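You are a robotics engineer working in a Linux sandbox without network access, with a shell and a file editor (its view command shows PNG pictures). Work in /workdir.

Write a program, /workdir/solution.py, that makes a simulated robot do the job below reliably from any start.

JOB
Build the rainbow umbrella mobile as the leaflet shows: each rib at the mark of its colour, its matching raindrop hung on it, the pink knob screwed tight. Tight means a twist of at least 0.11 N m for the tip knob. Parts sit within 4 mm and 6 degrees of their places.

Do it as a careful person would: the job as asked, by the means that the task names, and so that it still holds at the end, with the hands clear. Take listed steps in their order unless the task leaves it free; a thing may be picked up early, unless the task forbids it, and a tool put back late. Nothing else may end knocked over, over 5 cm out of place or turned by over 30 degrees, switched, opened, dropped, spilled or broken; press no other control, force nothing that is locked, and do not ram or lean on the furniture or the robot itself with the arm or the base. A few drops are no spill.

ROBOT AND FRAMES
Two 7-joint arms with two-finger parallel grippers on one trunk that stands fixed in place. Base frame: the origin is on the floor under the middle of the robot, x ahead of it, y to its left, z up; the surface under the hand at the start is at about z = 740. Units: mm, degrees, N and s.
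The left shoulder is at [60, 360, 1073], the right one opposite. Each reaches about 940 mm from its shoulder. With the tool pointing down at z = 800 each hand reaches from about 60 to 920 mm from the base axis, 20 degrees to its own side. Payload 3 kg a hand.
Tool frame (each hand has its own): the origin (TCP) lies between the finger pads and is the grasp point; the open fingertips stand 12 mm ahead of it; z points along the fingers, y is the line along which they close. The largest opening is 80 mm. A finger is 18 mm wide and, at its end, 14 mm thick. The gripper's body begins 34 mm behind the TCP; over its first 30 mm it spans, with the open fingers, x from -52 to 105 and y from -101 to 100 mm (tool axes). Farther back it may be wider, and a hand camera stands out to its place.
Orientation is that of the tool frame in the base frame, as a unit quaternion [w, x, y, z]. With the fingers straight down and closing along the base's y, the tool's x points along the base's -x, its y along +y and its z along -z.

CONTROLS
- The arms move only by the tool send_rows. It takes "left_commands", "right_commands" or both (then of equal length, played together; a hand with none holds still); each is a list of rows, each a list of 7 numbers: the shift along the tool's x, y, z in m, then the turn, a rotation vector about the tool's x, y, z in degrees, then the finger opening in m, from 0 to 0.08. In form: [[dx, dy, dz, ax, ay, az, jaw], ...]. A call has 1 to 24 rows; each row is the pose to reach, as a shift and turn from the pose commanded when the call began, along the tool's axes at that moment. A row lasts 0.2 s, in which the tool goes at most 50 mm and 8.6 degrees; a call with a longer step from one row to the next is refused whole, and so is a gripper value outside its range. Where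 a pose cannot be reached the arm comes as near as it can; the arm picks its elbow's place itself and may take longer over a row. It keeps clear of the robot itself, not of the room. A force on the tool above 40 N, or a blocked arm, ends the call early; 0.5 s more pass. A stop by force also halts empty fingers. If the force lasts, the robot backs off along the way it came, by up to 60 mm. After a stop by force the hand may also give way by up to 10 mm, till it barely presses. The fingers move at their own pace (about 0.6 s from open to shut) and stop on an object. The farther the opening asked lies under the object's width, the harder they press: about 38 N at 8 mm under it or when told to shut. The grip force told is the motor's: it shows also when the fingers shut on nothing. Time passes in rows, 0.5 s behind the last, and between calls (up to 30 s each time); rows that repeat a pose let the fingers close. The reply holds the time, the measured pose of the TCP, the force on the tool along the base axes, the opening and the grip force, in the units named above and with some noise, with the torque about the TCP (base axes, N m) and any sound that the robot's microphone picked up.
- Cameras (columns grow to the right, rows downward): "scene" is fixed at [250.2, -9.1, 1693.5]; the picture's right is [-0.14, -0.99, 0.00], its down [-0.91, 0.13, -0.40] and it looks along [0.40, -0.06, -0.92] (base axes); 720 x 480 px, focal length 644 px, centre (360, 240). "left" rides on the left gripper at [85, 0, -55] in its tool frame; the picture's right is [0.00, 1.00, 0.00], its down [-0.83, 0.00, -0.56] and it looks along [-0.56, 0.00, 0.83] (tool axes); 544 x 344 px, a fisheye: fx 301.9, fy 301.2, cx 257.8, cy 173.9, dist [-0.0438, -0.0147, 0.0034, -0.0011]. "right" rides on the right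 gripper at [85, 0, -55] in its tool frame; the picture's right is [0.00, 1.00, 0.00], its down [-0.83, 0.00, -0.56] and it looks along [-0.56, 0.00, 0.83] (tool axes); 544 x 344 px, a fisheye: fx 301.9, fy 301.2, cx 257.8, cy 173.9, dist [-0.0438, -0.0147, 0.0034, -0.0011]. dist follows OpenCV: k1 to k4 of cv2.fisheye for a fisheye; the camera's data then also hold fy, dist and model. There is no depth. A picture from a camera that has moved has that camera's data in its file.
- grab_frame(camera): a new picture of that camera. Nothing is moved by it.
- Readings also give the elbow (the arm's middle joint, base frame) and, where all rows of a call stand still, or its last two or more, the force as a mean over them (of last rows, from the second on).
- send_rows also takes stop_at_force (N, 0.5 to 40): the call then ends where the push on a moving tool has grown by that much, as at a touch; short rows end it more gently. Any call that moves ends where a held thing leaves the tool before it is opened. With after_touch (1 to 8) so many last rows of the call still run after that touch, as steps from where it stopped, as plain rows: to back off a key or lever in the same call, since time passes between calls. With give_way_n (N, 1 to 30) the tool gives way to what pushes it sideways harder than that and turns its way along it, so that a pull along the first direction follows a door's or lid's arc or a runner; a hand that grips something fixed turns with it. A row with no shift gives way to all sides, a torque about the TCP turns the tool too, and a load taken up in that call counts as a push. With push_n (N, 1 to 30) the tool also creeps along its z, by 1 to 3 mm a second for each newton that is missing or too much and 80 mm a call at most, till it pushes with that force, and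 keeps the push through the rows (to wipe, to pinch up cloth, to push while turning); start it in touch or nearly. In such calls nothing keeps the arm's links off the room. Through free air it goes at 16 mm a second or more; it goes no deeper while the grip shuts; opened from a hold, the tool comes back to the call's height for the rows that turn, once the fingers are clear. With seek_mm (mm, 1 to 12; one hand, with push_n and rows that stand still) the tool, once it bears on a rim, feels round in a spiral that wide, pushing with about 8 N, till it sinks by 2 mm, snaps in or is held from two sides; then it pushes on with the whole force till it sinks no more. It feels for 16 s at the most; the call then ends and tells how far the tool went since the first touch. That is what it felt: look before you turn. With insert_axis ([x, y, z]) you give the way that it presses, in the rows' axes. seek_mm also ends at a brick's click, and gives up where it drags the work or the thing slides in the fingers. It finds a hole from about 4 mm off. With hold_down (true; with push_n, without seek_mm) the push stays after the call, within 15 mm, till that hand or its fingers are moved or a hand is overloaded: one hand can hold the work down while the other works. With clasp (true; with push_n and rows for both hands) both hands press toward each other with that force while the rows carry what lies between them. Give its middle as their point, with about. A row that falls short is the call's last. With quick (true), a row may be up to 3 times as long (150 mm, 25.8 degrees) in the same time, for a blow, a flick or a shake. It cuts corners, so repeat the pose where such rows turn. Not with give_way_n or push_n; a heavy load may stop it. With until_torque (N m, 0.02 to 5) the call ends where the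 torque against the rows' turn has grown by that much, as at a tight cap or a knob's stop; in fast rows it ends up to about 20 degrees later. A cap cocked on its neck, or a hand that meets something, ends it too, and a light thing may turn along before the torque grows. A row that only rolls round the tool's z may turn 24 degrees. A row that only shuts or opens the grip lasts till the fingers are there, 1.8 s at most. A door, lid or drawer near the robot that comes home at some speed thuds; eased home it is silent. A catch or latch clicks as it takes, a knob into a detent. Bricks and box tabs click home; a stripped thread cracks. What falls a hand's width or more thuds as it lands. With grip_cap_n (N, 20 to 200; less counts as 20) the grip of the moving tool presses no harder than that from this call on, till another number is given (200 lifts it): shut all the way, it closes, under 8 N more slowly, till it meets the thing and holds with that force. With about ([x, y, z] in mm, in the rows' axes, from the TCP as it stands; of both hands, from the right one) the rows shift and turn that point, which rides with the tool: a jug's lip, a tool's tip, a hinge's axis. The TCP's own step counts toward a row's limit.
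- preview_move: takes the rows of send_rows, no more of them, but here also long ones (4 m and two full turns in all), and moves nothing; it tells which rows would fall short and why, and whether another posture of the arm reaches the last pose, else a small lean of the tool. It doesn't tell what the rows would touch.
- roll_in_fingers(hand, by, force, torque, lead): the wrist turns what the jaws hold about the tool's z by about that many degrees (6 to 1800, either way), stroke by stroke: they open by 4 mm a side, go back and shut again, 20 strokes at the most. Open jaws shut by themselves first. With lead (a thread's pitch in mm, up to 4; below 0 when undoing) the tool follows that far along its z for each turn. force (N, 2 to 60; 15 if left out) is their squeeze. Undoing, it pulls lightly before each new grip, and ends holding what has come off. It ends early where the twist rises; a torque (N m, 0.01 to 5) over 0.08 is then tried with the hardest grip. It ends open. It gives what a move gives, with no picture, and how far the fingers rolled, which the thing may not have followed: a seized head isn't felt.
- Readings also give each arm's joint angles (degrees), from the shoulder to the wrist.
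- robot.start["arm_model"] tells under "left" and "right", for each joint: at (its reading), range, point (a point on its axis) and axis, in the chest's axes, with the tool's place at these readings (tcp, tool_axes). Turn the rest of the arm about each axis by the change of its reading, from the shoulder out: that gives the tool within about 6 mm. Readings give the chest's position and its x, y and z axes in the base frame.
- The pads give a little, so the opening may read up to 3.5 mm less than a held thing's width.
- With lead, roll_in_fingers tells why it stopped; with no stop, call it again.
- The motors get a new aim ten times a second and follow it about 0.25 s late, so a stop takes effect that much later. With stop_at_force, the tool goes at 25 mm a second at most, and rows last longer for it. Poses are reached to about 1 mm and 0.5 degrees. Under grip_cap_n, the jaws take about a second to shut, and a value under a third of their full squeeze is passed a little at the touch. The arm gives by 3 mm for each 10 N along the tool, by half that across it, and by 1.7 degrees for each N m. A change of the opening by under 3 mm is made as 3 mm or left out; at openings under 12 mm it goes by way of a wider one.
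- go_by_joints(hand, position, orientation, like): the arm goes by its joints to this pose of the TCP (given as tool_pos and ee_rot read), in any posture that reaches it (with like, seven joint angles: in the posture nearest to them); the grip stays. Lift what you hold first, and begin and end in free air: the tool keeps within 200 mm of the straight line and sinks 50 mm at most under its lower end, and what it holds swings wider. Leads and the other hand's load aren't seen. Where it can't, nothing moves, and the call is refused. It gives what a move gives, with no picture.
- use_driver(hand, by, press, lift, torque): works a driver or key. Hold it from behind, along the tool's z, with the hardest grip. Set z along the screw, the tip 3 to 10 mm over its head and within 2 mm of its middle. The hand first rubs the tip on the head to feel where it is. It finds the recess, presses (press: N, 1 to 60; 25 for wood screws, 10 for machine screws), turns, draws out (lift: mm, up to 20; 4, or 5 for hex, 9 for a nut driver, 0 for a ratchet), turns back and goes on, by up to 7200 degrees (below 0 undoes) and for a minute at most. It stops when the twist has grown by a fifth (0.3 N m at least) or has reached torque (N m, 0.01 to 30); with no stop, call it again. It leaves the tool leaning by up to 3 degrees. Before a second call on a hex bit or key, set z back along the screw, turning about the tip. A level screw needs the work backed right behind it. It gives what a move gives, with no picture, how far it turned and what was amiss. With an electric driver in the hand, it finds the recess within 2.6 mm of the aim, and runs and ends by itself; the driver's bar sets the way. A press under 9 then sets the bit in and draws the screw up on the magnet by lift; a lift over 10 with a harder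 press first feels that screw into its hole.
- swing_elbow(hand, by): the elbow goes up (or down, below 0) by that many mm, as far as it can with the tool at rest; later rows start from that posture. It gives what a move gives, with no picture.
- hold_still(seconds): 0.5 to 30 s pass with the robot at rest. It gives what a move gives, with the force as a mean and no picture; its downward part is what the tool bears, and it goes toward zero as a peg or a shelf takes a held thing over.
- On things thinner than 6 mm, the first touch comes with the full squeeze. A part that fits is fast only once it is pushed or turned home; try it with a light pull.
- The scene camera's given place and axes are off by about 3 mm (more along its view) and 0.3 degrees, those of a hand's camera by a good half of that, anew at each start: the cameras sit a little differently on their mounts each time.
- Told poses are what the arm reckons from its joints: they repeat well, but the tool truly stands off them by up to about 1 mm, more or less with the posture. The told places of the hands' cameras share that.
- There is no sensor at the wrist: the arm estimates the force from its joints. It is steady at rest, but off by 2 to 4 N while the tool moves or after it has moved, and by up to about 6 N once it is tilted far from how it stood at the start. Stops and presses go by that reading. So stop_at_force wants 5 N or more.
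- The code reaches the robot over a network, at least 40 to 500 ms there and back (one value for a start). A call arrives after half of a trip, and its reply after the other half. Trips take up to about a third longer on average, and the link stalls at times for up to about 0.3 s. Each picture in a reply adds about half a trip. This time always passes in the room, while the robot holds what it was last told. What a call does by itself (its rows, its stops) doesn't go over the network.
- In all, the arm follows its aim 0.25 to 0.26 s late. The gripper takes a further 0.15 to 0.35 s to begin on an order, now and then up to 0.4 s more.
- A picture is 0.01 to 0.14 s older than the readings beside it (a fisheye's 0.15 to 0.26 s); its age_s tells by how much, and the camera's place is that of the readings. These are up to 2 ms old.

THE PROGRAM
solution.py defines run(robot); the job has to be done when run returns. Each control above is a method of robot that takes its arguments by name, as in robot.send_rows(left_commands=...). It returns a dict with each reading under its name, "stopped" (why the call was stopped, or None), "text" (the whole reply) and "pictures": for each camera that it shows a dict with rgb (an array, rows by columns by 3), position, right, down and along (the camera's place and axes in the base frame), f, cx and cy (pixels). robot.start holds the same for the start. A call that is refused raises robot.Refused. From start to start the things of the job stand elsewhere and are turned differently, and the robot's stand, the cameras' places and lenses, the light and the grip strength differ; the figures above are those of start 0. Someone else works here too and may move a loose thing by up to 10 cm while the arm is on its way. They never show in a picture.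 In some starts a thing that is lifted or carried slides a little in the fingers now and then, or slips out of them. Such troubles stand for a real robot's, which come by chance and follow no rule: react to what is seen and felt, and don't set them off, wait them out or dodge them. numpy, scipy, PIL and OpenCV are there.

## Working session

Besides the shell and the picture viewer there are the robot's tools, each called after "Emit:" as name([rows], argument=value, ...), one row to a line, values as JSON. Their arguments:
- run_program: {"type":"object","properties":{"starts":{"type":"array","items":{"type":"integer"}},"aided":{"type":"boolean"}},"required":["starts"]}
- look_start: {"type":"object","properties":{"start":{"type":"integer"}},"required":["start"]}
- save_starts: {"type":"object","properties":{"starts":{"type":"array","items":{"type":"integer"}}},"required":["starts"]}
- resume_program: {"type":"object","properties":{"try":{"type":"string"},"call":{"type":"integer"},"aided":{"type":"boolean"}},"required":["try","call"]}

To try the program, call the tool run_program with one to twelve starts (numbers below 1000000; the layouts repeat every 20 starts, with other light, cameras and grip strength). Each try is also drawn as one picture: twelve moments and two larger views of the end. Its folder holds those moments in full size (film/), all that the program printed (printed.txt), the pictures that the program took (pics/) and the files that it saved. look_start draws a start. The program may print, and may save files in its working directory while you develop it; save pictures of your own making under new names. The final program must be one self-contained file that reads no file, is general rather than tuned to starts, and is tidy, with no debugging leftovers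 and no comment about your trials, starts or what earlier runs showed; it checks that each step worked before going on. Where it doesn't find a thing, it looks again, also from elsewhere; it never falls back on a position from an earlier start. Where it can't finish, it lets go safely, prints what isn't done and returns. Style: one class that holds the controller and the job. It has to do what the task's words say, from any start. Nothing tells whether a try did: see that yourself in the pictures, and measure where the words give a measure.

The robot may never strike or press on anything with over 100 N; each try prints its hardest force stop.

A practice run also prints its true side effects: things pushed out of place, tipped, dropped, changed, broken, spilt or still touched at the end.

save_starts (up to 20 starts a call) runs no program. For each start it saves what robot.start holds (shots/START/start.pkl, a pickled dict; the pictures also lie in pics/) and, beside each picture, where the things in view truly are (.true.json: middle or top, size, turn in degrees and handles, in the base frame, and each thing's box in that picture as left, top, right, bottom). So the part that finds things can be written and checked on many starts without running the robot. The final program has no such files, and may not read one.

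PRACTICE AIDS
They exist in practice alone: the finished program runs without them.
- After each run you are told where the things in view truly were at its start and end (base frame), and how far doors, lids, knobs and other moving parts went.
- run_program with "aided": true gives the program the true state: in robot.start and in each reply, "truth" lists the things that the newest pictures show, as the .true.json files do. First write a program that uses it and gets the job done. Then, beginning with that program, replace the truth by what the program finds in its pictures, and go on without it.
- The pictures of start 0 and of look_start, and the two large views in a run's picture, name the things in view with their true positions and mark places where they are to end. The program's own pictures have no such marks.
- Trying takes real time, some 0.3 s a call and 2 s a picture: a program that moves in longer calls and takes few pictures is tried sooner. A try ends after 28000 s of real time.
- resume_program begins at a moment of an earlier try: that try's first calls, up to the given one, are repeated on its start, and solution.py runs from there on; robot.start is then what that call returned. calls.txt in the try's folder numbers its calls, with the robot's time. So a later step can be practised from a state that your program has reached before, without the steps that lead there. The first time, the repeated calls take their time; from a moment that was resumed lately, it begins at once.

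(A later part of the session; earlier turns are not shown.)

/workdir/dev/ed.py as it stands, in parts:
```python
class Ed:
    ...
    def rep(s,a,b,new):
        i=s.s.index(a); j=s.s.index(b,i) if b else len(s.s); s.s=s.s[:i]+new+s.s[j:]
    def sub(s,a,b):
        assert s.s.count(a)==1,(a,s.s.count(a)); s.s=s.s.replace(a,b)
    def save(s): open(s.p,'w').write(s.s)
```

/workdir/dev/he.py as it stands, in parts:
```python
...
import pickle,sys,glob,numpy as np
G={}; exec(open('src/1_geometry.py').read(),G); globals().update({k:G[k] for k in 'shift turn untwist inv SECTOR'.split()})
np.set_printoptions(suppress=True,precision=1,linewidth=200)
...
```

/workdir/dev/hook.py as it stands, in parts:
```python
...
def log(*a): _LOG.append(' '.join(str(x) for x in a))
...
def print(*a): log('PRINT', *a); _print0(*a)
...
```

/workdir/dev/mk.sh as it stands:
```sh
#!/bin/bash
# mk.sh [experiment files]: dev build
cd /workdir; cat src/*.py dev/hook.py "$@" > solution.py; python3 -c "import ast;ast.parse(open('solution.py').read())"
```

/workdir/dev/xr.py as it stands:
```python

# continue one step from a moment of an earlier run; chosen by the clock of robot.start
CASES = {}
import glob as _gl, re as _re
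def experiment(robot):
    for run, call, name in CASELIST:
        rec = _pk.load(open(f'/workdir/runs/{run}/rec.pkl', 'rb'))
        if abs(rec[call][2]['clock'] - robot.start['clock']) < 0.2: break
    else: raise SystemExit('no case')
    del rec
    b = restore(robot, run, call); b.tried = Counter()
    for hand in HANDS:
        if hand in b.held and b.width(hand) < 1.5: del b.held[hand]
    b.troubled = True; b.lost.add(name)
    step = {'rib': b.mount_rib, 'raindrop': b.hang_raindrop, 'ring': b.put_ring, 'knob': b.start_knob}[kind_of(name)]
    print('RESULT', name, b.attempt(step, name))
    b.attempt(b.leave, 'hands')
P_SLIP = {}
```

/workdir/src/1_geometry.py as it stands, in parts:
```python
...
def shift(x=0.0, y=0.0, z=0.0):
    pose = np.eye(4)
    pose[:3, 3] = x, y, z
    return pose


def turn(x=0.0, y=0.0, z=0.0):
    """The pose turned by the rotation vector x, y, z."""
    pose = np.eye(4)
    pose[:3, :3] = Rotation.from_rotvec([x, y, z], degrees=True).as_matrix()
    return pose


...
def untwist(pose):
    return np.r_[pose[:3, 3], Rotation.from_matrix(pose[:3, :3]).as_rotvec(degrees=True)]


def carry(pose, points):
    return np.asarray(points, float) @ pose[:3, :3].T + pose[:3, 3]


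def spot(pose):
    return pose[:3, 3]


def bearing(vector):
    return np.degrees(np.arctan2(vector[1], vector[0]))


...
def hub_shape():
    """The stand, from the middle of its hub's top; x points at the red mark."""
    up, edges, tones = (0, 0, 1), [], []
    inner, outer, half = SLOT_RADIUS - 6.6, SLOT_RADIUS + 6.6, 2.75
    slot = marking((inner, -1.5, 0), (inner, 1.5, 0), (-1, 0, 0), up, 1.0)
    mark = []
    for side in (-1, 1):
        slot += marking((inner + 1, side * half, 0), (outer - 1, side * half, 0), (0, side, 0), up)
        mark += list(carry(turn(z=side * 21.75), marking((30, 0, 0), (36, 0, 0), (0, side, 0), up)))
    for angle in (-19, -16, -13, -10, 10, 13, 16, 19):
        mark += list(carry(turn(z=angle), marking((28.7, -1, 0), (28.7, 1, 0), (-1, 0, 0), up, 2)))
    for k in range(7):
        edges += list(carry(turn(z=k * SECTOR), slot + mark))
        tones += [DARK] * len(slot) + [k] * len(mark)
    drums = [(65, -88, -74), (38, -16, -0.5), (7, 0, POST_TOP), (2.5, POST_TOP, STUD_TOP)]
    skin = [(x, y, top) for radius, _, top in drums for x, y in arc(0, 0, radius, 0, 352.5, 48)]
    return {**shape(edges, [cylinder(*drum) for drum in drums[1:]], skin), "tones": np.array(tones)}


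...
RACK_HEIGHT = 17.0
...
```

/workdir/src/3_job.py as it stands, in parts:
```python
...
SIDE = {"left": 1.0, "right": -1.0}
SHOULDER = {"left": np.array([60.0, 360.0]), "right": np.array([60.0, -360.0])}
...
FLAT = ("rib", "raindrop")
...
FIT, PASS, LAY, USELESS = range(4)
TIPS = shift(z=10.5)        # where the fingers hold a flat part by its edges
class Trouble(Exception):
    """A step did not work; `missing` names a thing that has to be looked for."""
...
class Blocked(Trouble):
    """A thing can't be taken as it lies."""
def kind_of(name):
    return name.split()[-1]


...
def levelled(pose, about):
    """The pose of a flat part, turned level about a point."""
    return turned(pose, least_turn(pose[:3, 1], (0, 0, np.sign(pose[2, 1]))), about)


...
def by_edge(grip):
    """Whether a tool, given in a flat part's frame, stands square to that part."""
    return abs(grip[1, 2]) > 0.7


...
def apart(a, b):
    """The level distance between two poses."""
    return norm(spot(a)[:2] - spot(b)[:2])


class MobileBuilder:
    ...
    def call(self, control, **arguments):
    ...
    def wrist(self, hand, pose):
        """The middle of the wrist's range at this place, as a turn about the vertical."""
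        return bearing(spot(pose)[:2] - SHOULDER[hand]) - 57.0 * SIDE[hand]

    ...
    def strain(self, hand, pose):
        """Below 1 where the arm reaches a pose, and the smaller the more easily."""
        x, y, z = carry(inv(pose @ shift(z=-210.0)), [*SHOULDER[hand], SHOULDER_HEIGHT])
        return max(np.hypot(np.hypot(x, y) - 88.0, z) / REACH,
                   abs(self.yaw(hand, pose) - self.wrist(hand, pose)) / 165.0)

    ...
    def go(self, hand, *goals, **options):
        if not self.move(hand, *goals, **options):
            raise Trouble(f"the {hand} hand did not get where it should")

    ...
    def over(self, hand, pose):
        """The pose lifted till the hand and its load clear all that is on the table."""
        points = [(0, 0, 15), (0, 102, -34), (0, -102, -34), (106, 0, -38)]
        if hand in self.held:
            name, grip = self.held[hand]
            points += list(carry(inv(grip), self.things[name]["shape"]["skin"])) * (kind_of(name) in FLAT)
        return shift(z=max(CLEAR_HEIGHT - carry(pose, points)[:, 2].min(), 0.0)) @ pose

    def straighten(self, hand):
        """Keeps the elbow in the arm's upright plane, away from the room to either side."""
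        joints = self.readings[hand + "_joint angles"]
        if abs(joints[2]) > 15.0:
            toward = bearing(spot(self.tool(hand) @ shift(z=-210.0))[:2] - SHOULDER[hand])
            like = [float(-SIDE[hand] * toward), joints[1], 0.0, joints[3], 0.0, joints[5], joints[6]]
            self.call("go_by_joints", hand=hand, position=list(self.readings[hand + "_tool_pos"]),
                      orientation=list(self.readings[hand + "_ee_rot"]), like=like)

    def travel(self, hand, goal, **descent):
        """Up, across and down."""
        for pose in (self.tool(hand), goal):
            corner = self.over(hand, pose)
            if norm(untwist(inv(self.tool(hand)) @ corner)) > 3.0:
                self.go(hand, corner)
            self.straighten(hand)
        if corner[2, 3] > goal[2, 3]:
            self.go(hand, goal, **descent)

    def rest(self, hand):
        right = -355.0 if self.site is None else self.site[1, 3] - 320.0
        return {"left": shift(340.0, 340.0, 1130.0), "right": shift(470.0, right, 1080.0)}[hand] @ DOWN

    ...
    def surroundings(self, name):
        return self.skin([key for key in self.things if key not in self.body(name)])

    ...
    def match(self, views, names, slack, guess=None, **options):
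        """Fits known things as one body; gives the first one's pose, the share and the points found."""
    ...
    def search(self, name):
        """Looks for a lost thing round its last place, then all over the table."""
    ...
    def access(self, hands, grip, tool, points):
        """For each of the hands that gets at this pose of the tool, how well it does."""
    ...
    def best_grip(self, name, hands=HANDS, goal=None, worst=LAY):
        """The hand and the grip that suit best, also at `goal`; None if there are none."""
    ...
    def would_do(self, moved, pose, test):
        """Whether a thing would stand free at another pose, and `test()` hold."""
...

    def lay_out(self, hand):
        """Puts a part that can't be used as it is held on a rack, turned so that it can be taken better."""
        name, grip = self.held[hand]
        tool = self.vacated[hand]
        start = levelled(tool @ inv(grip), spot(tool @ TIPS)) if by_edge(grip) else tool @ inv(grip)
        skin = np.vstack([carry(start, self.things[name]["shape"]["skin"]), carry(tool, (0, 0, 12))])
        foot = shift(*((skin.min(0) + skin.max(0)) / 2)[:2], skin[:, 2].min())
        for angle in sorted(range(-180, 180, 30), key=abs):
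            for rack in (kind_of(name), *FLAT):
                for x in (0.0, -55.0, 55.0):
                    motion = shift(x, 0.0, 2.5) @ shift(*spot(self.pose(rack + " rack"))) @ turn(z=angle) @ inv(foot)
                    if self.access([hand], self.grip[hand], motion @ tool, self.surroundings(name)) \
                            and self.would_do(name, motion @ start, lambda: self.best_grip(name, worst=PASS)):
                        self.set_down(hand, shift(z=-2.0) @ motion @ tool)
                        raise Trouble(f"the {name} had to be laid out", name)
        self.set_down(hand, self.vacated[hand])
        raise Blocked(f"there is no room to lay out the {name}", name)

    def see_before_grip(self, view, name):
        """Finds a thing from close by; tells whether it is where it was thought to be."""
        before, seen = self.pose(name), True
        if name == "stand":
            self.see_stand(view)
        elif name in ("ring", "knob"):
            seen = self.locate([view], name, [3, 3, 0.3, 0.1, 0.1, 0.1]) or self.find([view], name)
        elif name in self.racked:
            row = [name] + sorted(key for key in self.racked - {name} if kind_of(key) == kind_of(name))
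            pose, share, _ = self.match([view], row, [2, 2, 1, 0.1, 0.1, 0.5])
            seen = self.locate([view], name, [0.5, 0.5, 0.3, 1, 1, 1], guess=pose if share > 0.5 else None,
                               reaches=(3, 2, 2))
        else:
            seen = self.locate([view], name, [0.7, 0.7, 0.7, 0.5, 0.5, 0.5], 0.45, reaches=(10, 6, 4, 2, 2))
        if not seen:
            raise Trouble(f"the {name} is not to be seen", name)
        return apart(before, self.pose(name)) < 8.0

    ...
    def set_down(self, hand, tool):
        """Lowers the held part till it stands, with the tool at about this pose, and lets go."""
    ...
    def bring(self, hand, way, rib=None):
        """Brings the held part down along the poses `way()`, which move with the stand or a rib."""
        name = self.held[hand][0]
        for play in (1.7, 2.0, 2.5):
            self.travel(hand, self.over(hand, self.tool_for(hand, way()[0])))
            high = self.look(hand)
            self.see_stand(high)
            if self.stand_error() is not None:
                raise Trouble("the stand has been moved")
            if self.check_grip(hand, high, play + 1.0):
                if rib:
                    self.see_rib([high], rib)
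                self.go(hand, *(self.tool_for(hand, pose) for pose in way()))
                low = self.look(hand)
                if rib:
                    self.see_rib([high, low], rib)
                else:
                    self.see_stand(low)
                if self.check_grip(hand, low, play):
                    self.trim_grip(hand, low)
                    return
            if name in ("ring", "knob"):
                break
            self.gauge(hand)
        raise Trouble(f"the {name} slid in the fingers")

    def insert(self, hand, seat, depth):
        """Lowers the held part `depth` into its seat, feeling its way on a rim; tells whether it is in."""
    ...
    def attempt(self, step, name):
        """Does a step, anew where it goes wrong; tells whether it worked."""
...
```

```bash
cd /workdir; awk '/^#30 /,/^#112 /' runs/024_start0/log.txt | grep "fit\|TOOK\|FOUND\|picture\|far end" | cut -c1-170 | awk '/fit/ {c++; if (c>200) next} {print}' | grep -v "stand\|share 0.[0-5]" | head -70
```

```text
#30 picture right
   fit13 raindrop 2 x1 v4 d [ 3.76 -0.96  0.27  0.56  1.27  0.39] share 0.96 n 450 at [ 417.7  -12.1  748.4  -74.    76.1 -179.5]
   fit14 raindrop 2 x1 v4 d [ 2.48  0.03  0.97  0.58 -0.12 -0.  ] share 0.96 n 450 at [ 417.7  -12.1  748.3  -74.    76.  -179.5]
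   fit15 raindrop 2 x1 v4 d [-3.11  0.4   1.59  0.21  1.16 -1.73] share 0.96 n 451 at [417.7 -12.1 748.3 106.  -76.  179.5]
   fit16 raindrop 2 x1 v4 d [11.13  3.71 -1.75 -7.68 21.37  0.88] share 0.95 n 449 at [ 417.7  -12.1  748.4  -73.9   76.3 -179.4]
   fit17 raindrop 2 x1 v4 d [-11.33   2.89  -2.33  -6.81 -21.38   0.11] share 0.95 n 449 at [417.7 -12.1 748.4 106.  -76.3 179.4]
FOUND yellow raindrop [417.7 -12.1 751.5 106.  -76.  179.5]
#38 picture left
   fit22 raindrop 2 x1 v1 d [-0.03 -1.1   0.07 -0.16 -0.03  0.04] share 1.00 n 119 at [416.6 -12.4 751.4 105.8 -76.  179.5]
TOOK yellow raindrop left [  15.7   -0.   -29.3 -180.    82.     0. ] use 1 w 3.8
#49 picture right
   fit23 raindrop 2 x1 v1 d [-0.92 -0.43  0.01  0.17  1.14  0.35] share 0.98 n 93 at [ 549.7  -70.6 1046.6   90.8  -47.6   -0.6]
#62 picture left
   fit26 raindrop 2 x1 v1 d [-0.11 -0.05  1.12 -0.01 19.32  0.  ] share 0.99 n 94 at [ 549.3 -157.2 1019.   179.9  -19.3  179.9]
   fit27 raindrop 2 x1 v1 d [-0.11 -0.02  1.1  -0.01  9.31 -0.  ] share 0.98 n 93 at [ 549.3 -157.2 1019.   179.9   -9.3  179.9]
   fit28 raindrop 2 x1 v1 d [-0.14 -0.02  1.1  -0.01 -0.66  0.  ] share 0.98 n 93 at [ 549.3 -157.2 1019.   179.9    0.7  179.9]
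   fit29 raindrop 2 x1 v1 d [ -0.16  -0.02   1.11  -0.01 -10.63   0.  ] share 0.98 n 93 at [ 549.4 -157.2 1019.   179.9   10.6  179.9]
#64 picture right
   far end [-0.68  0.   -0.37]
#72 picture left
   fit35 raindrop 2 x1 v1 d [ 0.81 -0.06  0.14 -0.01 20.34  0.01] share 0.98 n 95 at [ 548.4 -158.1 1020.4  180.   -20.1  180. ]
   fit36 raindrop 2 x1 v1 d [ 0.98 -0.03  0.33 -0.01 10.22 -0.  ] share 0.98 n 95 at [ 548.2 -158.  1020.2 -180.   -10.   180. ]
   fit37 raindrop 2 x1 v1 d [ 0.96 -0.03  0.33 -0.01  0.24  0.  ] share 0.98 n 95 at [ 548.2 -158.  1020.2  180.    -0.   180. ]
   fit38 raindrop 2 x1 v1 d [ 0.94 -0.03  0.33 -0.01 -9.74  0.  ] share 0.98 n 95 at [ 548.3 -158.  1020.2  180.    10.   180. ]
#74 picture right
   far end [-0.75 -0.   -0.41]
#79 picture left
#87 picture left
#90 picture right
   far end [1.06 0.   0.6 ]
   fit48 rib 2 x1 v1 d [-0.67 -0.21 -0.05  0.34 -0.53 -0.24] share 0.96 n 133 at [ 539.1  -57.3  828.3 -128.2    1.     0.3]
#92 picture right
   fit49 rib 2 x1 v2 d [-0.95 -0.92 -0.49  0.02 -1.75  0.5 ] share 0.88 n 241 at [ 538.7  -56.6  827.8 -127.4   -0.2    0. ]
   far end [1.98 0.   1.11]
#99 picture left
   fit53 raindrop 2 x1 v1 d [ 0.61 -0.05  7.52 -0.01  9.45 -0.  ] share 0.98 n 100 at [ 548.4 -157.9 1012.7 -180.    -9.6  180. ]
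   fit54 raindrop 2 x1 v1 d [ 0.6  -0.05  7.52 -0.01 -0.55 -0.  ] share 0.98 n 100 at [ 548.4 -157.9 1012.7 -180.     0.4  180. ]
   fit55 raindrop 2 x1 v1 d [  0.59  -0.05   7.51  -0.01 -10.54   0.  ] share 0.98 n 100 at [ 548.4 -157.9 1012.7  180.    10.4  180. ]
#102 picture right
   far end [-0.71  0.   -0.37]
#105 picture right
   far end [ 1.73 -0.    0.93]
   fit61 rib 2 x1 v1 d [-0.68 -0.07 -0.1   0.56 -1.43 -0.32] share 0.87 n 121 at [ 539.6  -57.   828.3 -128.5    0.1    0.5]
#107 picture right
   fit62 rib 2 x1 v2 d [ 0.02 -0.79 -0.09 -0.03 -1.9   0.41] share 0.81 n 235 at [ 538.6  -57.1  828.2 -127.7   -0.4   -0.1]
   far end [ 1.18 -0.    0.64]
   far end [ 1.18 -0.    0.64]
#110 picture right
   fit63 rib 2 x1 v1 d [-11.76  -0.01  -0.19  -0.16  -0.18  -1.22] share 0.90 n 91 at [ 545.8  -47.8  828.  -129.    -0.6   -0.2]
```

```bash
cd /workdir; cat dev/slides.py | head -30; python3 - <<'E'
import glob,re,numpy as np
np.set_printoptions(suppress=True,precision=1,linewidth=200)
for d in sorted(glob.glob('runs/02[01]*')+glob.glob('runs/01[6789]*')):
    L=open(d+'/log.txt').read().split('\n'); i=0; fe=[]
    while i<len(L):
        if L[i].startswith('   far end'): fe.append(L[i][11:])
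        if L[i].startswith('====='): fe=[]; step=L[i][6:]
        blk=L[i:i+9]
        if len(blk)==9 and all(re.match(r'   fit\d+ (rib|raindrop) \d x1 v1',b) for b in blk):
            ns=[int(re.search(r' n (\d+)',b)[1]) for b in blk]; k=int(np.argmax(ns))
            dd=np.array(re.search(r'd \[(.*?)\]',blk[k])[1].split(),float)
            print(d[5:],step[-16:],'slide x %.1f z %.1f rot %.1f'%(dd[0],dd[2],dd[4]-40+10*k),'|',fe[-2:])
            i+=9; continue
        i+=1
E
```

```text
import pickle,sys,glob,numpy as np
from scipy.spatial.transform import Rotation as R
np.set_printoptions(suppress=True,precision=1,linewidth=200)
for run in sorted(glob.glob('runs/016_*')):
    try: rec=pickle.load(open(run+'/rec.pkl','rb')); st=pickle.load(open(run+'/states.pkl','rb'))
    except Exception as e: print(run,'-'); continue
    rd={}; n=0; out=[]
    for i,(name,kw,rep) in enumerate(rec):
        rd.update(rep)
        if rep.get('stopped') and 'left the tool' in str(rep['stopped']): out.append(f"#{i} SLIPOUT {[v[0] for v in st[i-1]['held'].values()]} z={rep['left_tool_pos'][2]},{rep['right_tool_pos'][2]}")
        if name!='grab_frame' or 'truth' not in rep or i-1 not in st: continue
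        for hand,(nm,grip) in st[i-1]['held'].items():
            kind=nm.split()[-1]
            if kind=='stand': continue
            P=st[i-1]['things'][nm]['pose']
            c={'rib':(40.8,0,23),'raindrop':(0,0,-2),'ring':(0,0,6),'knob':(0,0,12)}[kind]
            c=P[:3,:3]@c+P[:3,3]
            cand=[t for t in rep['truth'] if {'rib':'rib','raindrop':'drop','ring':'ring','knob':'knob'}[kind] in t['name'] and 'rack' not in t['name']]
            if not cand: continue
            t=min(cand,key=lambda t:np.linalg.norm(np.array(t['centre'])-c))
            d=P[:3,:3].T@(np.array(t['centre'])-c)
            tilt=np.degrees(np.arccos(abs(P[2,2])))
            if np.linalg.norm(d)<30:
                n+=1
                if np.linalg.norm(d)>3 or abs(t['tilt']-tilt)>2: out.append(f"#{i} {nm} {d} tilt {t['tilt']} vs {tilt:.0f}")
    print(run,len(rec),n,*out,sep=' | ')
016_start302 rop red raindrop slide x -2.2 z -1.5 rot -0.6 | ['[-1.82 -0.   -1.  ]']
016_start303  yellow raindrop slide x 1.0 z 8.1 rot -0.1 | ['[ 2.36 -0.    1.31]']
016_start305  orange raindrop slide x 1.6 z 0.9 rot -0.6 | ['[-0.17  0.   -0.09]', '[-0.21  0.   -0.11]']
016_start305  orange raindrop slide x 0.6 z 0.3 rot 0.2 | ['[0.07 0.   0.04]', '[0.04 0.   0.02]']
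016_start305  orange raindrop slide x 1.0 z 0.7 rot 0.4 | ['[0.04 0.   0.02]', '[-1.1  -0.   -0.58]']
016_start306 op blue raindrop slide x 0.4 z 1.5 rot 0.2 | ['[ 1.28 -0.    0.73]']
016_start306  purple raindrop slide x 1.1 z 1.4 rot -0.1 | ['[ 1.32 -0.    0.75]']
016_start310  yellow raindrop slide x 2.2 z 1.4 rot -0.1 | ['[ 1.62 -0.    0.9 ]']
016_start310  yellow raindrop slide x -0.0 z 3.9 rot 0.3 | ['[ 0.04 -0.    0.02]', '[ 1.55 -0.    0.84]']
016_start310  yellow raindrop slide x 0.1 z 0.2 rot 0.2 | ['[ 0.04 -0.    0.02]', '[ 0.08 -0.    0.04]']
016_start313 t_rib yellow rib slide x 1.0 z 5.9 rot -2.0 | ['[0.28 0.   0.02]', '[-1.36 -0.   -0.08]']
016_start313 t_rib purple rib slide x 0.0 z 18.4 rot -0.2 | ['[0.03 0.   0.  ]', '[-0. -0. -0.]']
016_start314 op blue raindrop slide x -2.4 z 0.5 rot -0.2 | ['[0.55 0.   0.32]', '[-0.46 -0.   -0.26]']
016_start317 ount_rib red rib slide x -2.4 z 1.7 rot 0.1 | ['[-1.4  -0.   -0.13]']
016_start317 rop red raindrop slide x -1.8 z -0.4 rot -0.2 | ['[1.11 0.   0.63]', '[-1.17 -0.   -0.65]']
016_start317 rop red raindrop slide x -1.2 z 0.5 rot 0.2 | ['[-0.02  0.   -0.01]', '[1.91 0.   1.09]']
016_start317 rop red raindrop slide x 0.9 z 0.1 rot -0.5 | ['[ 0.61 -0.    0.35]', '[2.19 0.   1.25]']
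016_start317 rop red raindrop slide x 0.6 z 0.5 rot 0.4 | ['[2.19 0.   1.25]', '[-0.23  0.   -0.13]']
016_start317 rop red raindrop slide x 0.4 z 0.0 rot 0.3 | ['[-0.97  0.   -0.54]', '[1.6  0.   0.91]']
016_start317 rop red raindrop slide x 0.5 z 0.2 rot -0.1 | ['[-0.54  0.   -0.3 ]', '[1.28 0.   0.72]']
016_start317 rop red raindrop slide x 0.3 z 0.0 rot -0.0 | ['[-0.06 -0.   -0.03]', '[1.3  0.   0.74]']
016_start317 rop red raindrop slide x 0.3 z 0.2 rot 0.1 | ['[1.3  0.   0.74]', '[-0.33 -0.   -0.19]']
016_start317 rop red raindrop slide x -0.8 z 5.7 rot -0.1 | ['[0.98 0.   0.56]', '[1.45 0.   0.81]']
016_start317 rop red raindrop slide x 0.2 z 5.3 rot -0.3 | ['[-0.17 -0.   -0.09]', '[2.51 0.   1.37]']
016_start317 rop red raindrop slide x 0.3 z 3.5 rot -0.0 | ['[-0.31 -0.   -0.16]', '[1.58 0.   0.83]']
016_start317 rop red raindrop slide x 0.5 z 0.6 rot -0.1 | ['[1.58 0.   0.83]', '[-0.33  0.   -0.17]']
016_start318 t_rib yellow rib slide x 0.9 z 6.8 rot -2.6 | ['[0.67 0.   0.06]', '[-1.5  -0.   -0.12]']
016_start318 unt_rib blue rib slide x -1.1 z 0.0 rot 0.1 | ['[-1.86  0.   -0.18]']
017_start310 op teal raindrop slide x 1.1 z 4.7 rot 0.2 | ['[ 2.46 -0.01  1.38]']
017_start313 ount_rib red rib slide x 0.2 z 0.6 rot -0.4 | []
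019_start0 t_rib orange rib slide x -0.3 z 12.5 rot -11.5 | ['None']
019_start0 unt_rib teal rib slide x -0.4 z 2.0 rot 0.1 | []
019_start0 t_rib purple rib slide x -0.3 z 1.1 rot -0.0 | []
019_start2 unt_rib teal rib slide x 0.0 z -0.6 rot 0.4 | []
019_start2 unt_rib blue rib slide x -1.1 z -0.1 rot 1.3 | []
019_start2 op teal raindrop slide x -0.7 z 2.1 rot 0.3 | []
019_start2 op teal raindrop slide x 1.4 z 0.7 rot -0.2 | ['[-1.19  0.   -0.64]', '[3.41 0.   1.88]']
019_start2  purple raindrop slide x 14.0 z 1.7 rot -10.9 | []
019_start2  purple raindrop slide x -0.5 z 0.1 rot 0.4 | ['None', 'None']
019_start3 op teal raindrop slide x -0.1 z -1.5 rot -0.1 | []
020_start400 rop red raindrop slide x 0.5 z -1.1 rot -0.6 | ['[-1.52  0.01 -0.82]', '[-2.08  0.   -1.12]']
020_start400 p green raindrop slide x -0.2 z 0.9 rot 0.1 | []
020_start400 p green raindrop slide x 1.1 z 5.5 rot -0.1 | ['[ 0.25 -0.    0.14]', '[ 1.9  -0.    1.04]']
020_start400 op blue raindrop slide x -1.2 z 5.0 rot 0.4 | ['[ 0.27 -0.    0.15]', '[ 2.14 -0.    1.17]']
020_start401 op blue raindrop slide x -0.4 z 6.0 rot 0.1 | ['[ 0.35 -0.    0.19]', '[2.43 0.01 1.36]']
020_start402 t_rib purple rib slide x 0.2 z -0.5 rot 0.2 | []
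020_start403  purple raindrop slide x -0.1 z 2.1 rot 0.2 | ['[ 1.73 -0.    0.97]', '[2.   0.   1.13]']
020_start404 unt_rib blue rib slide x -1.0 z 19.4 rot -0.4 | ['[ 1.34 -0.    0.09]', '[ 1.34 -0.    0.09]']
020_start404 t_rib purple rib slide x -1.7 z 12.6 rot -10.6 | ['None']
020_start407 t_rib purple rib slide x 0.5 z 13.2 rot -8.9 | ['None']
020_start409 unt_rib teal rib slide x -0.0 z -0.6 rot -0.1 | []
020_start409  yellow raindrop slide x 0.9 z 2.3 rot 0.2 | ['[0.53 0.   0.3 ]', '[1.52 0.   0.85]']
021_start0 t_rib orange rib slide x -1.1 z 1.6 rot 0.6 | []
021_start0 p green raindrop slide x -1.0 z 3.5 rot 0.0 | ['[-0.42  0.   -0.23]']
021_start1  yellow raindrop slide x 3.1 z -2.9 rot -1.6 | ['[-0.3  -0.   -0.17]']
021_start4  purple raindrop slide x 0.6 z -0.4 rot 0.2 | ['[0.41 0.   0.22]', '[0.41 0.   0.22]']
021_start5 unt_rib blue rib slide x -0.4 z -0.2 rot -0.6 | []
```

```bash
cd /workdir; cat dev/ed.py; python3 - <<'E'
import sys; sys.path.insert(0,'dev')
from ed import Ed
e=Ed('src/3_job.py')
e.rep('''- 57.0 * SIDE[hand]''','''- 50.0 * SIDE[hand]''')
e.rep('''self.wrist(hand, pose)) / 165.0)''','''self.wrist(hand, pose)) / 157.0)''')
e.rep('''    def straighten(self, hand):
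        """Keeps the elbow in the arm's upright plane, away from the room to either side."""
        joints = self.readings[hand + "_joint angles"]
        if abs(joints[2]) > 15.0:
            toward = bearing(spot(self.tool(hand) @ shift(z=-210.0))[:2] - SHOULDER[hand])
            like = [float(-SIDE[hand] * toward), joints[1], 0.0, joints[3], 0.0, joints[5], joints[6]]
            self.call("go_by_joints", hand=hand, position=list(self.readings[hand + "_tool_pos"]),
                      orientation=list(self.readings[hand + "_ee_rot"]), like=like)

    def travel(self, hand, goal, **descent):
        """Up, across and down."""
        for pose in (self.tool(hand), goal):
            corner = self.over(hand, pose)
            if norm(untwist(inv(self.tool(hand)) @ corner)) > 3.0:
                self.go(hand, corner)
            self.straighten(hand)
        if corner[2, 3] > goal[2, 3]:
            self.go(hand, goal, **descent)
''','''    def straighten(self, hand, may_rise=False):
        """Keeps the elbow in the arm's upright plane, away from the room to either side.

        An upper arm that stands upright can't be turned into that plane; raising the hand leans it back.
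        """
        joints = self.readings[hand + "_joint angles"]
        if abs(joints[2]) > 15.0:
            rise = 11.0 * (joints[1] + 8.0) * (may_rise and abs(joints[1]) < 6.0)
            toward = bearing(spot(self.tool(hand) @ shift(z=-210.0))[:2] - SHOULDER[hand])
            self.call("go_by_joints", hand=hand, position=(spot(self.tool(hand)) + (0, 0, rise)).tolist(),
                      orientation=list(self.readings[hand + "_ee_rot"]),
                      like=[float(-SIDE[hand] * toward), joints[1], 0.0, *joints[3:]])

    def travel(self, hand, goal, **descent):
        """Up, across and down."""
        for pose in (self.tool(hand), goal):
            corner = self.over(hand, pose)
            if norm(untwist(inv(self.tool(hand)) @ corner)) > 3.0:
                self.go(hand, corner)
            self.straighten(hand, apart(corner, goal) > 100.0)
        if corner[2, 3] > goal[2, 3]:
            self.go(hand, goal, **descent)
''')
e.rep('''        """Puts a part that can't be used as it is held on a rack, turned so that it can be taken better."""
        name, grip = self.held[hand]
        tool = self.vacated[hand]
        start = levelled(tool @ inv(grip), spot(tool @ TIPS)) if by_edge(grip) else tool @ inv(grip)
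        skin = np.vstack([carry(start, self.things[name]["shape"]["skin"]), carry(tool, (0, 0, 12))])
''','''        """Lays a part that can't be used as it is held flat on a rack, turned so that it can be taken better."""
        name, grip = self.held[hand]
        tool = self.vacated[hand] @ turn(x=0.0 if by_edge(grip) else 15.0)
        skin = carry(tool @ inv(grip), self.things[name]["shape"]["skin"])
        start = levelled(tool @ inv(grip), spot(tool @ TIPS) if by_edge(grip) else skin[skin[:, 2].argmin()])
        skin = np.vstack([carry(start, self.things[name]["shape"]["skin"]), carry(tool, (0, 0, 12))])
''')
e.rep('for play in (1.7, 2.0, 2.5):','for play in (1.4, 1.6, 2.0, 2.5):')
e.save()
E
cat > dev/cases.py <<'E'
P_SLIP = {}
CASELIST = [('021_start0', 351, 'yellow raindrop'), ('021_start1', 325, 'yellow raindrop'), ('021_start11', 183, 'purple rib'),
            ('020_start400', 455, 'purple raindrop'), ('020_start402', 159, 'blue rib')]
E
dev/mk.sh dev/x9.py dev/xr.py dev/cases.py; ls runs/026_start402 runs/028_start402; head -3 runs/028_start402/calls.txt; tail -3 runs/028_start402/calls.txt
```

```text
class Ed:
    def __init__(s,p): s.p=p; s.s=open(p).read()
    def rep(s,a,b,new):
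        i=s.s.index(a); j=s.s.index(b,i) if b else len(s.s); s.s=s.s[:i]+new+s.s[j:]
    def sub(s,a,b):
        assert s.s.count(a)==1,(a,s.s.count(a)); s.s=s.s.replace(a,b)
    def save(s): open(s.p,'w').write(s.s)
runs/026_start402:
calls.txt
film
film.png
log.txt
pics
printed.txt
rec.pkl
solution.py
states.pkl

runs/028_start402:
calls.txt
film
film.png
log.txt
pics
printed.txt
rec.pkl
solution.py
states.pkl
1 1.4 s send_rows
2 2.8 s send_rows
3 2.8 s grab_frame
182 357.8 s send_rows
183 360.4 s send_rows
184 363.7 s send_rowsTraceback (most recent call last):
  File "<stdin>", line 4, in <module>
TypeError: Ed.rep() missing 1 required positional argument: 'new'
```

```bash
cd /workdir; python3 - <<'E'
import sys; sys.path.insert(0,'dev')
from ed import Ed
e=Ed('src/3_job.py')
e.sub('''- 57.0 * SIDE[hand]''','''- 50.0 * SIDE[hand]''')
e.sub('''self.wrist(hand, pose)) / 165.0)''','''self.wrist(hand, pose)) / 157.0)''')
e.rep('''    def straighten(self, hand):''','''    def rest(self, hand):''','''    def straighten(self, hand, may_rise=False):
        """Keeps the elbow in the arm's upright plane, away from the room to either side.

        An upper arm that stands upright can't be turned into that plane; raising the hand leans it back.
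        """
        joints = self.readings[hand + "_joint angles"]
        if abs(joints[2]) > 15.0:
            rise = 11.0 * (joints[1] + 8.0) * (may_rise and abs(joints[1]) < 6.0)
            toward = bearing(spot(self.tool(hand) @ shift(z=-210.0))[:2] - SHOULDER[hand])
            self.call("go_by_joints", hand=hand, position=(spot(self.tool(hand)) + (0, 0, rise)).tolist(),
                      orientation=list(self.readings[hand + "_ee_rot"]),
                      like=[float(-SIDE[hand] * toward), joints[1], 0.0, *joints[3:]])

    def travel(self, hand, goal, **descent):
        """Up, across and down."""
        for pose in (self.tool(hand), goal):
            corner = self.over(hand, pose)
            if norm(untwist(inv(self.tool(hand)) @ corner)) > 3.0:
                self.go(hand, corner)
            self.straighten(hand, apart(corner, goal) > 100.0)
        if corner[2, 3] > goal[2, 3]:
            self.go(hand, goal, **descent)

''')
e.sub('''        """Puts a part that can't be used as it is held on a rack, turned so that it can be taken better."""
        name, grip = self.held[hand]
        tool = self.vacated[hand]
        start = levelled(tool @ inv(grip), spot(tool @ TIPS)) if by_edge(grip) else tool @ inv(grip)
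''','''        """Lays a part that can't be used as it is held flat on a rack, turned so that it can be taken better."""
        name, grip = self.held[hand]
        tool = self.vacated[hand] @ turn(x=0.0 if by_edge(grip) else 15.0)
        skin = carry(tool @ inv(grip), self.things[name]["shape"]["skin"])
        start = levelled(tool @ inv(grip), spot(tool @ TIPS) if by_edge(grip) else skin[skin[:, 2].argmin()])
''')
e.sub('for play in (1.7, 2.0, 2.5):','for play in (1.4, 1.6, 2.0, 2.5):')
e.save()
E
dev/mk.sh dev/x9.py dev/xr.py dev/cases.py
```

```text
(no output)
```

Emit:
resume_program(try="020_start402", call=159)

```text
start 402: the program ran to its end; ended at 452 s after 70 calls; force stops 0; side effects: none; picture: runs/029_start402/film.png
truly, at the start (base frame, mm): mobile stand middle [694.0, -203.0, 824.0], turned -7.0 degrees; umbrella rib middle [545.0, 83.0, 779.0], turned 90.0 degrees; raindrop pendant middle [650.0, -387.0, 784.0], turned -90.0 degrees; umbrella rib middle [650.0, 83.0, 779.0], turned 90.0 degrees; raindrop pendant middle [714.0, -387.0, 784.0], turned -90.0 degrees; umbrella rib middle [755.0, 83.0, 779.0], turned 90.0 degrees; raindrop pendant middle [554.0, -323.0, 784.0], turned -90.0 degrees; umbrella rib middle [615.0, 83.0, 779.0], turned 90.0 degrees; raindrop pendant middle [618.0, -323.0, 784.0], turned -90.0 degrees; umbrella rib middle [720.0, 83.0, 779.0], turned 90.0 degrees; raindrop pendant middle [682.0, -323.0, 784.0], turned -90.0 degrees; umbrella rib middle [580.0, 83.0, 779.0], turned 90.0 degrees; raindrop pendant middle [746.0, -323.0, 784.0], turned -90.0 degrees; umbrella rib middle [685.0, 83.0, 779.0], turned 90.0 degrees; raindrop pendant middle [586.0, -387.0, 784.0], turned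 -90.0 degrees; crown ring middle [623.0, -30.0, 746.0], turned -62.0 degrees
truly, at the end (base frame, mm): mobile stand middle [592.0, -136.0, 824.0], turned 17.0 degrees; umbrella rib middle [550.0, -90.0, 849.0], turned 133.0 degrees; raindrop pendant middle [650.0, -387.0, 784.0], turned -90.0 degrees; umbrella rib middle [530.0, -140.0, 849.0], turned -176.0 degrees; raindrop pendant middle [714.0, -387.0, 784.0], turned -90.0 degrees; umbrella rib middle [557.0, -187.0, 849.0], turned -124.0 degrees; raindrop pendant middle [554.0, -323.0, 784.0], turned -90.0 degrees; umbrella rib middle [610.0, -195.0, 849.0], turned -73.0 degrees; raindrop pendant middle [618.0, -323.0, 784.0], turned -90.0 degrees; umbrella rib middle [650.0, -159.0, 849.0], turned -22.0 degrees; raindrop pendant middle [682.0, -323.0, 784.0], turned -90.0 degrees; umbrella rib middle [646.0, -105.0, 849.0], turned 30.0 degrees; raindrop pendant middle [746.0, -323.0, 784.0], turned -90.0 degrees; umbrella rib middle [685.0, 83.0, 779.0], turned 90.0 degrees; raindrop pendant middle [586.0, -387.0, 784.0], turned -90.0 degrees; crown ring middle [710.0, -478.0, 746.0], turned -61.0 degrees
blue rib: the blue rib has slipped out
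RESULT blue rib True
```

```bash
cd /workdir; dev/L 029_start402 "^#1 " "^#70 " 150 | grep -v "picture" | head -80
```

```text
#1 send l 16 p [616.9 29.9 965. ] F [-0.5 -0.4 0. ] w 80.0 t 312.0 
#2 go_b l 0 p [617.1 30. 965.1] F [-0.2 -0.6 -0.5] w 80.0 t 313.1 
#4 send l 12 p [600.1 78.6 965.1] F [ 0. -1.7 0.2] w 80.0 t 316.1 
#6 send l 12 p [550.4 71. 965.2] F [-0.9 -0.8 -1.1] w 80.0 t 319.2 
#8 send l 12 p [547.7 19.3 964.9] F [ 0.3 -1.5 -0.7] w 80.0 t 322.3 
#9 go_b l 0 p [548.2 19.4 965. ] F [ 0. -1.3 0.1] w 80.0 t 323.4 
FOUND blue rib [ 574. -12.7 752.1 -157.7 -89.9 -113.1]
#11 send l 18 p [573. -16.3 959.3] F [-0.1 -1.1 0.9] w 17.9 t 329.4 
#12 send l 17 f8 p [574. -15.5 888.5] F [ 0.2 -1.2 1.7] w 17.9 t 333.4 
#14 send l 13 f8 p [574.3 -14.7 837.4] F [ 0. -1.7 0.7] w 17.9 t 336.6 
#15 send l 2 p [574.4 -14.7 837.4] F [ 0.2 -1.6 0.8] w 3.9 t 338.0 
#16 send l 4 p [574.2 -15.3 862.4] F [ 0.7 -0.3 -0.3] w 3.9 t 339.4 
TOOK blue rib left [ 85.7 0. 2.6 -180. 89.8 0. ] use 2 w 3.9
#17 send l 7 p [ 573.7 -14.2 1001.2] F [-1.2 -0.7 0.7] w 0.0 t 340.9 STOP the held thing left the tool; the commanded pose is now the 
PRINT blue rib: the blue rib has slipped out
#18 send l 14 p [ 340.1 340.2 1129.5] F [ 1.2 -1.1 -0.6] w 0.0 t 344.3 
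#19 send r 14 p [540.1 11.5 964.8] F [ 0.5 0.1 -0.8] w 80.0 t 347.8 
#20 go_b r 0 p [540.4 11.1 964.8] F [ 1.1 0.7 -1.2] w 80.0 t 349.1 
#22 send r 12 p [545. -39. 964.6] F [ 0. 1.4 -0.6] w 80.0 t 352.1 
#24 send r 12 p [596.1 -45.4 965.6] F [-1.1 0.2 -0.4] w 80.0 t 355.2 
#25 go_b r 0 p [596.5 -45.1 966.1] F [-0.3 0.4 0.4] w 80.0 t 356.4 
#27 send r 12 p [609.5 4.3 964.4] F [ 0.7 0. -1.4] w 80.0 t 359.5 
#28 go_b r 0 p [609.6 3.9 964.4] F [ 0.6 -0.2 -1.7] w 80.0 t 360.6 
FOUND blue rib [ 496.6 96.3 742.6 -161.1 0. -90. ]
#30 send r 14 p [ 534.6 -244.2 1027.3] F [-1. 0.7 -1.8] w 80.0 t 365.9 
#31 send r 13 p [ 470.8 -456.3 1080.8] F [-0.7 0.2 -1.8] w 80.0 t 369.0 
#32 send l 11 p [492.7 109.7 959.3] F [-0.5 -0.8 0.5] w 26.0 t 371.8 
#33 send l 17 f8 p [492.8 108.4 879.1] F [ 0. -1.1 -0.2] w 26.0 t 375.8 
#34 send l 17 f8 p [492.2 108.4 802.5] F [0.1 0.7 1.7] w 26.0 t 379.7 
#36 send l 11 f8 p [491.9 107.6 759.9] F [ 0.7 -1. 0.9] w 26.0 t 382.6 
#37 send l 13 f7 p [491.5 108.2 752.6] F [ 1. -0.2 0.1] w 26.0 t 385.0 STOP the force on the tool changed by as much as was asked; the c
#38 send l 2 p [491. 108.4 752.6] F [ 0.4 -0.2 -0.4] w 11.0 t 386.4 
#39 send l 4 p [491.1 108.1 776.9] F [ 0.5 0.6 -0.8] w 11.0 t 387.8 
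TOOK blue rib left [ 0.3 -11.5 -13. 101.4 89.7 11.4] use 1 w 11.0
#40 send l 7 p [491.3 107.8 960.6] F [-0.9 -1.2 -0.3] w 11.0 t 389.7 
#41 send l 10 p [ 588.8 -136.9 1039.1] F [3.5 0.4 0.2] w 11.0 t 392.3 
#42 go_b l 0 p [ 588.9 -136.9 1039.4] F [ 2.6 1. -0.3] w 11.0 t 393.4 
#43 send r 8 p [ 571.8 -224.3 1109.6] F [-0.6 -1.6 -1.4] w 25.6 t 395.6 
#45 send r 13 f8 p [ 572.2 -187.8 1074.6] F [ 1.1 -0.2 -0.2] w 25.6 t 398.9 
#46 send r 2 p [ 572.2 -187.9 1074.6] F [ 1.3 -0.3 -0.1] w 3.9 t 400.2 
#47 send l 2 p [ 588.8 -137. 1039.2] F [ 2. -1.2 0.3] w 25.0 t 401.6 
#48 send l 7 p [ 588.6 -94.3 1081.5] F [2.6 2. 0.7] w 25.0 t 403.6 
#49 send l 19 p [ 339.9 339.2 1129.1] F [-0.5 -0.3 -0.1] w 25.0 t 408.0 
#50 send r 8 p [ 590. -256.2 1019.6] F [-0.2 1.2 0. ] w 3.7 t 410.1 
#51 send l 18 p [ 575.2 -91.4 1095.3] F [2.2 1.6 1.4] w 25.0 t 414.3 
#53 send l 18 p [ 338.7 339.3 1131. ] F [ 0.2 -1.7 0.1] w 25.0 t 418.6 
 far end [-0.18 0. -0.01]
#55 send r 14 p [ 611.2 -177.4 1012.7] F [ 1.1 -1.6 -1. ] w 3.7 t 422.2 
#56 send r 14 p [ 632.1 -104.8 1006.4] F [-0.5 -0.1 -0.8] w 3.7 t 425.6 
 far end [ 0.37 -0. 0.03]
#58 send r 5 p [ 631.2 -103.1 916. ] F [-0.5 -0.8 -0.3] w 3.9 t 427.4 
 far end [ 0.47 -0. 0.04]
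 far end [ 0.47 -0. 0.04]
#60 send r 7 f8 p [ 624.5 -115.1 895. ] F [0.6 1.5 0.3] w 3.9 t 429.5 
#61 send r 20 f7 p [ 625.1 -114.7 889.4] F [ 0.5 -0.1 1. ] w 3.9 t 432.1 STOP the force on the tool changed by as much as was asked; the
#62 send r 4 {'push_n': 10.0, 'seek_mm': 4.0, 'insert_axis': [0.008762278192330006, -0.001800468121711645, 0.9999599895972953]} p [ 626.9 -116.6 874.8
 text: the right tool went since the first touch: [1.6, -1.5, -14.8]
#63 send r 2 p [ 626.8 -116.5 874.7] F [ 0.3 -0.3 1. ] w 15.8 t 439.3 
#64 send r 7 p [ 627.6 -117.7 934.3] F [ 1.2 -0.2 -1.4] w 15.8 t 441.4 
#65 send r 4 p [604.8 -78.3 935. ] F [ 0.9 -0.8 -1.4] w 15.8 t 442.8 
PRINT RESULT blue rib True
===== leave hands
#67 send r 3 p [604.7 -78.4 959.8] F [ 0.2 1.3 -0.4] w 15.8 t 444.2 
#68 go_b r 0 p [604.7 -78.7 959.5] F [0.6 1. 0.9] w 15.8 t 445.3 
#69 send r 14 p [ 534. -274.4 1022.9] F [-0.3 1.1 -0.7] w 15.8 t 448.6 
#70 send r 14 p [ 469.4 -456.3 1080.7] F [-0.5 0.6 -1.1] w 15.8 t 452.0 
```

```bash
cd /workdir; cat > dev/x10.py <<'E'

# force one lay-out of a face-held part
_take1 = MobileBuilder.take
def _take2(self, name, hands, goal):
    first = name in self.racked
    hand = _take1(self, name, hands, goal)
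    if first: self.grip[hand] = self.grip[hand]._replace(use=LAY)
    return hand
MobileBuilder.take = _take2
P_SLIP = {}
def experiment(robot):
    b = MobileBuilder(robot)
    for step, name in [(b.survey, 'table'), (b.clear_site, 'knob'), (b.clear_site, 'ring'), (b.set_stand, 'stand'), (b.mount_rib, 'red rib'), (b.hang_raindrop, 'red raindrop'), (b.leave, 'hands')]:
        print('RESULT', name, b.attempt(step, name))
E
dev/mk.sh dev/x9.py dev/x10.py
```

```text
(no output)
```

Emit:
run_program(starts=[0,2])

```text
start 0: the program ran to its end; ended at 160 s after 69 calls; force stops 0; side effects: none; picture: runs/030_start0/film.png
truly, at the start (base frame, mm): mobile stand middle [576.0, -27.0, 824.0], turned 145.0 degrees; umbrella rib middle [495.0, 183.0, 779.0], turned 90.0 degrees; raindrop pendant middle [600.0, -287.0, 784.0], turned -90.0 degrees; umbrella rib middle [600.0, 183.0, 779.0], turned 90.0 degrees; raindrop pendant middle [664.0, -287.0, 784.0], turned -90.0 degrees; umbrella rib middle [705.0, 183.0, 779.0], turned 90.0 degrees; raindrop pendant middle [504.0, -223.0, 784.0], turned -90.0 degrees; umbrella rib middle [565.0, 183.0, 779.0], turned 90.0 degrees; raindrop pendant middle [568.0, -223.0, 784.0], turned -90.0 degrees; umbrella rib middle [670.0, 183.0, 779.0], turned 90.0 degrees; raindrop pendant middle [632.0, -223.0, 784.0], turned -90.0 degrees; umbrella rib middle [530.0, 183.0, 779.0], turned 90.0 degrees; raindrop pendant middle [696.0, -223.0, 784.0], turned -90.0 degrees; umbrella rib middle [635.0, 183.0, 779.0], turned 90.0 degrees; raindrop pendant middle [536.0, -287.0, 784.0], turned -90.0 degrees; crown ring middle [430.0, -223.0, 746.0], turned -35.0 degrees
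truly, at the end (base frame, mm): mobile stand middle [601.0, -97.0, 824.0], turned 129.0 degrees; umbrella rib middle [495.0, 184.0, 779.0], turned 90.0 degrees; raindrop pendant middle [569.0, -285.0, 783.0], turned -90.0 degrees; umbrella rib middle [600.0, 183.0, 779.0], turned 90.0 degrees; raindrop pendant middle [664.0, -287.0, 784.0], turned -90.0 degrees; umbrella rib middle [705.0, 183.0, 779.0], turned 90.0 degrees; raindrop pendant middle [504.0, -223.0, 784.0], turned -90.0 degrees; umbrella rib middle [565.0, 183.0, 779.0], turned 90.0 degrees; raindrop pendant middle [568.0, -223.0, 784.0], turned -90.0 degrees; umbrella rib middle [670.0, 183.0, 779.0], turned 90.0 degrees; raindrop pendant middle [632.0, -223.0, 784.0], turned -90.0 degrees; umbrella rib middle [530.0, 183.0, 779.0], turned 90.0 degrees; raindrop pendant middle [696.0, -223.0, 784.0], turned -90.0 degrees; umbrella rib middle [635.0, 183.0, 779.0], turned 90.0 degrees; raindrop pendant middle [534.0, -287.0, 784.0], turned -90.0 degrees; crown ring middle [430.0, -223.0, 746.0], turned -35.0 degrees
RESULT table True
RESULT knob True
RESULT ring True
RESULT stand True
red rib: there is no room to lay out the red rib
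RESULT red rib False
red raindrop: there is no room to lay out the red raindrop
RESULT red raindrop False
RESULT hands True

start 2: the program ran to its end; ended at 191 s after 80 calls; force stops 0; side effects: none; picture: runs/030_start2/film.png
truly, at the start (base frame, mm): mobile stand middle [694.0, -203.0, 824.0], turned -7.0 degrees; umbrella rib middle [545.0, 83.0, 779.0], turned 90.0 degrees; raindrop pendant middle [650.0, -387.0, 784.0], turned -90.0 degrees; umbrella rib middle [650.0, 83.0, 779.0], turned 90.0 degrees; raindrop pendant middle [714.0, -387.0, 784.0], turned -90.0 degrees; umbrella rib middle [755.0, 83.0, 779.0], turned 90.0 degrees; raindrop pendant middle [554.0, -323.0, 784.0], turned -90.0 degrees; umbrella rib middle [615.0, 83.0, 779.0], turned 90.0 degrees; raindrop pendant middle [618.0, -323.0, 784.0], turned -90.0 degrees; umbrella rib middle [720.0, 83.0, 779.0], turned 90.0 degrees; raindrop pendant middle [682.0, -323.0, 784.0], turned -90.0 degrees; umbrella rib middle [580.0, 83.0, 779.0], turned 90.0 degrees; raindrop pendant middle [746.0, -323.0, 784.0], turned -90.0 degrees; umbrella rib middle [685.0, 83.0, 779.0], turned 90.0 degrees; raindrop pendant middle [586.0, -387.0, 784.0], turned -90.0 degrees; crown ring middle [623.0, -30.0, 746.0], turned -62.0 degrees
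truly, at the end (base frame, mm): mobile stand middle [588.0, -137.0, 824.0], turned -29.0 degrees; umbrella rib middle [545.0, 83.0, 779.0], turned 90.0 degrees; raindrop pendant middle [650.0, -388.0, 784.0], turned -90.0 degrees; umbrella rib middle [650.0, 83.0, 779.0], turned 90.0 degrees; raindrop pendant middle [714.0, -387.0, 784.0], turned -90.0 degrees; umbrella rib middle [755.0, 83.0, 779.0], turned 90.0 degrees; raindrop pendant middle [554.0, -323.0, 784.0], turned -90.0 degrees; umbrella rib middle [615.0, 83.0, 779.0], turned 90.0 degrees; raindrop pendant middle [618.0, -323.0, 784.0], turned -90.0 degrees; umbrella rib middle [720.0, 83.0, 779.0], turned 90.0 degrees; raindrop pendant middle [682.0, -323.0, 784.0], turned -90.0 degrees; umbrella rib middle [580.0, 83.0, 779.0], turned 90.0 degrees; raindrop pendant middle [746.0, -323.0, 784.0], turned -90.0 degrees; umbrella rib middle [685.0, 83.0, 779.0], turned 90.0 degrees; raindrop pendant middle [586.0, -387.0, 784.0], turned -90.0 degrees; crown ring middle [708.0, -479.0, 746.0], turned -62.0 degrees
RESULT table True
RESULT knob True
RESULT ring True
RESULT stand True
red rib: there is no room to lay out the red rib
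RESULT red rib False
red raindrop: there is no room to lay out the red raindrop
RESULT red raindrop False
RESULT hands True
```

```bash
cd /workdir; python3 - <<'E'
import sys; sys.path.insert(0,'dev')
from ed import Ed
e=Ed('src/3_job.py')
e.rep('''    def lay_out(self, hand):''','''    def see_before_grip''','''    def lay_out(self, hand):
        """Lays a part that can't be used as it is held flat on a rack or beside it, so that it can be taken better."""
        name, grip = self.held[hand]
        tool = self.vacated[hand] @ turn(x=0.0 if by_edge(grip) else 15.0)
        skin = carry(tool @ inv(grip), self.things[name]["shape"]["skin"])
        flat = levelled(tool @ inv(grip), spot(tool @ TIPS) if by_edge(grip) else skin[skin[:, 2].argmin()])
        skin = np.vstack([carry(flat, self.things[name]["shape"]["skin"]), carry(tool, (0, 0, 12))])
        foot = shift(*((skin.min(0) + skin.max(0)) / 2)[:2], skin[:, 2].min())
        places = [spot(self.pose(kind + " rack")) + (x, y, 2.5 - RACK_HEIGHT * (y != 0))
                  for y in (0, -130) for kind in (kind_of(name), *FLAT) for x in (0, -55, 55)]
        for angle in sorted(range(-180, 180, 30), key=abs):
            for motion in (shift(*place) @ turn(z=angle) @ inv(foot) for place in places):
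                if self.access([hand], self.grip[hand], motion @ tool, self.surroundings(name)) \\
                        and self.would_do(name, motion @ flat, lambda: self.best_grip(name, worst=PASS)):
                    self.set_down(hand, shift(z=-2.0) @ motion @ tool)
                    raise Trouble(f"the {name} had to be laid out", name)
        self.set_down(hand, self.vacated[hand])
        raise Blocked(f"there is no room to lay out the {name}", name)

''')
e.sub('for y in (0, -130) for kind in (kind_of(name), *FLAT) for x in (0, -55, 55)]','for y in (0, -130) for kind in FLAT for x in (0, -55, 55)]')
e.save()
e=Ed('src/1_geometry.py')
e.sub('drums = [(65, -88, -74), (38','drums = [(65, -88, -80), (65, -80, -74), (38')
e.sub('for drum in drums[1:]]','for drum in drums[2:]]')
e.save()
E
dev/mk.sh dev/x9.py dev/x10.py
```

```text
(no output)
```

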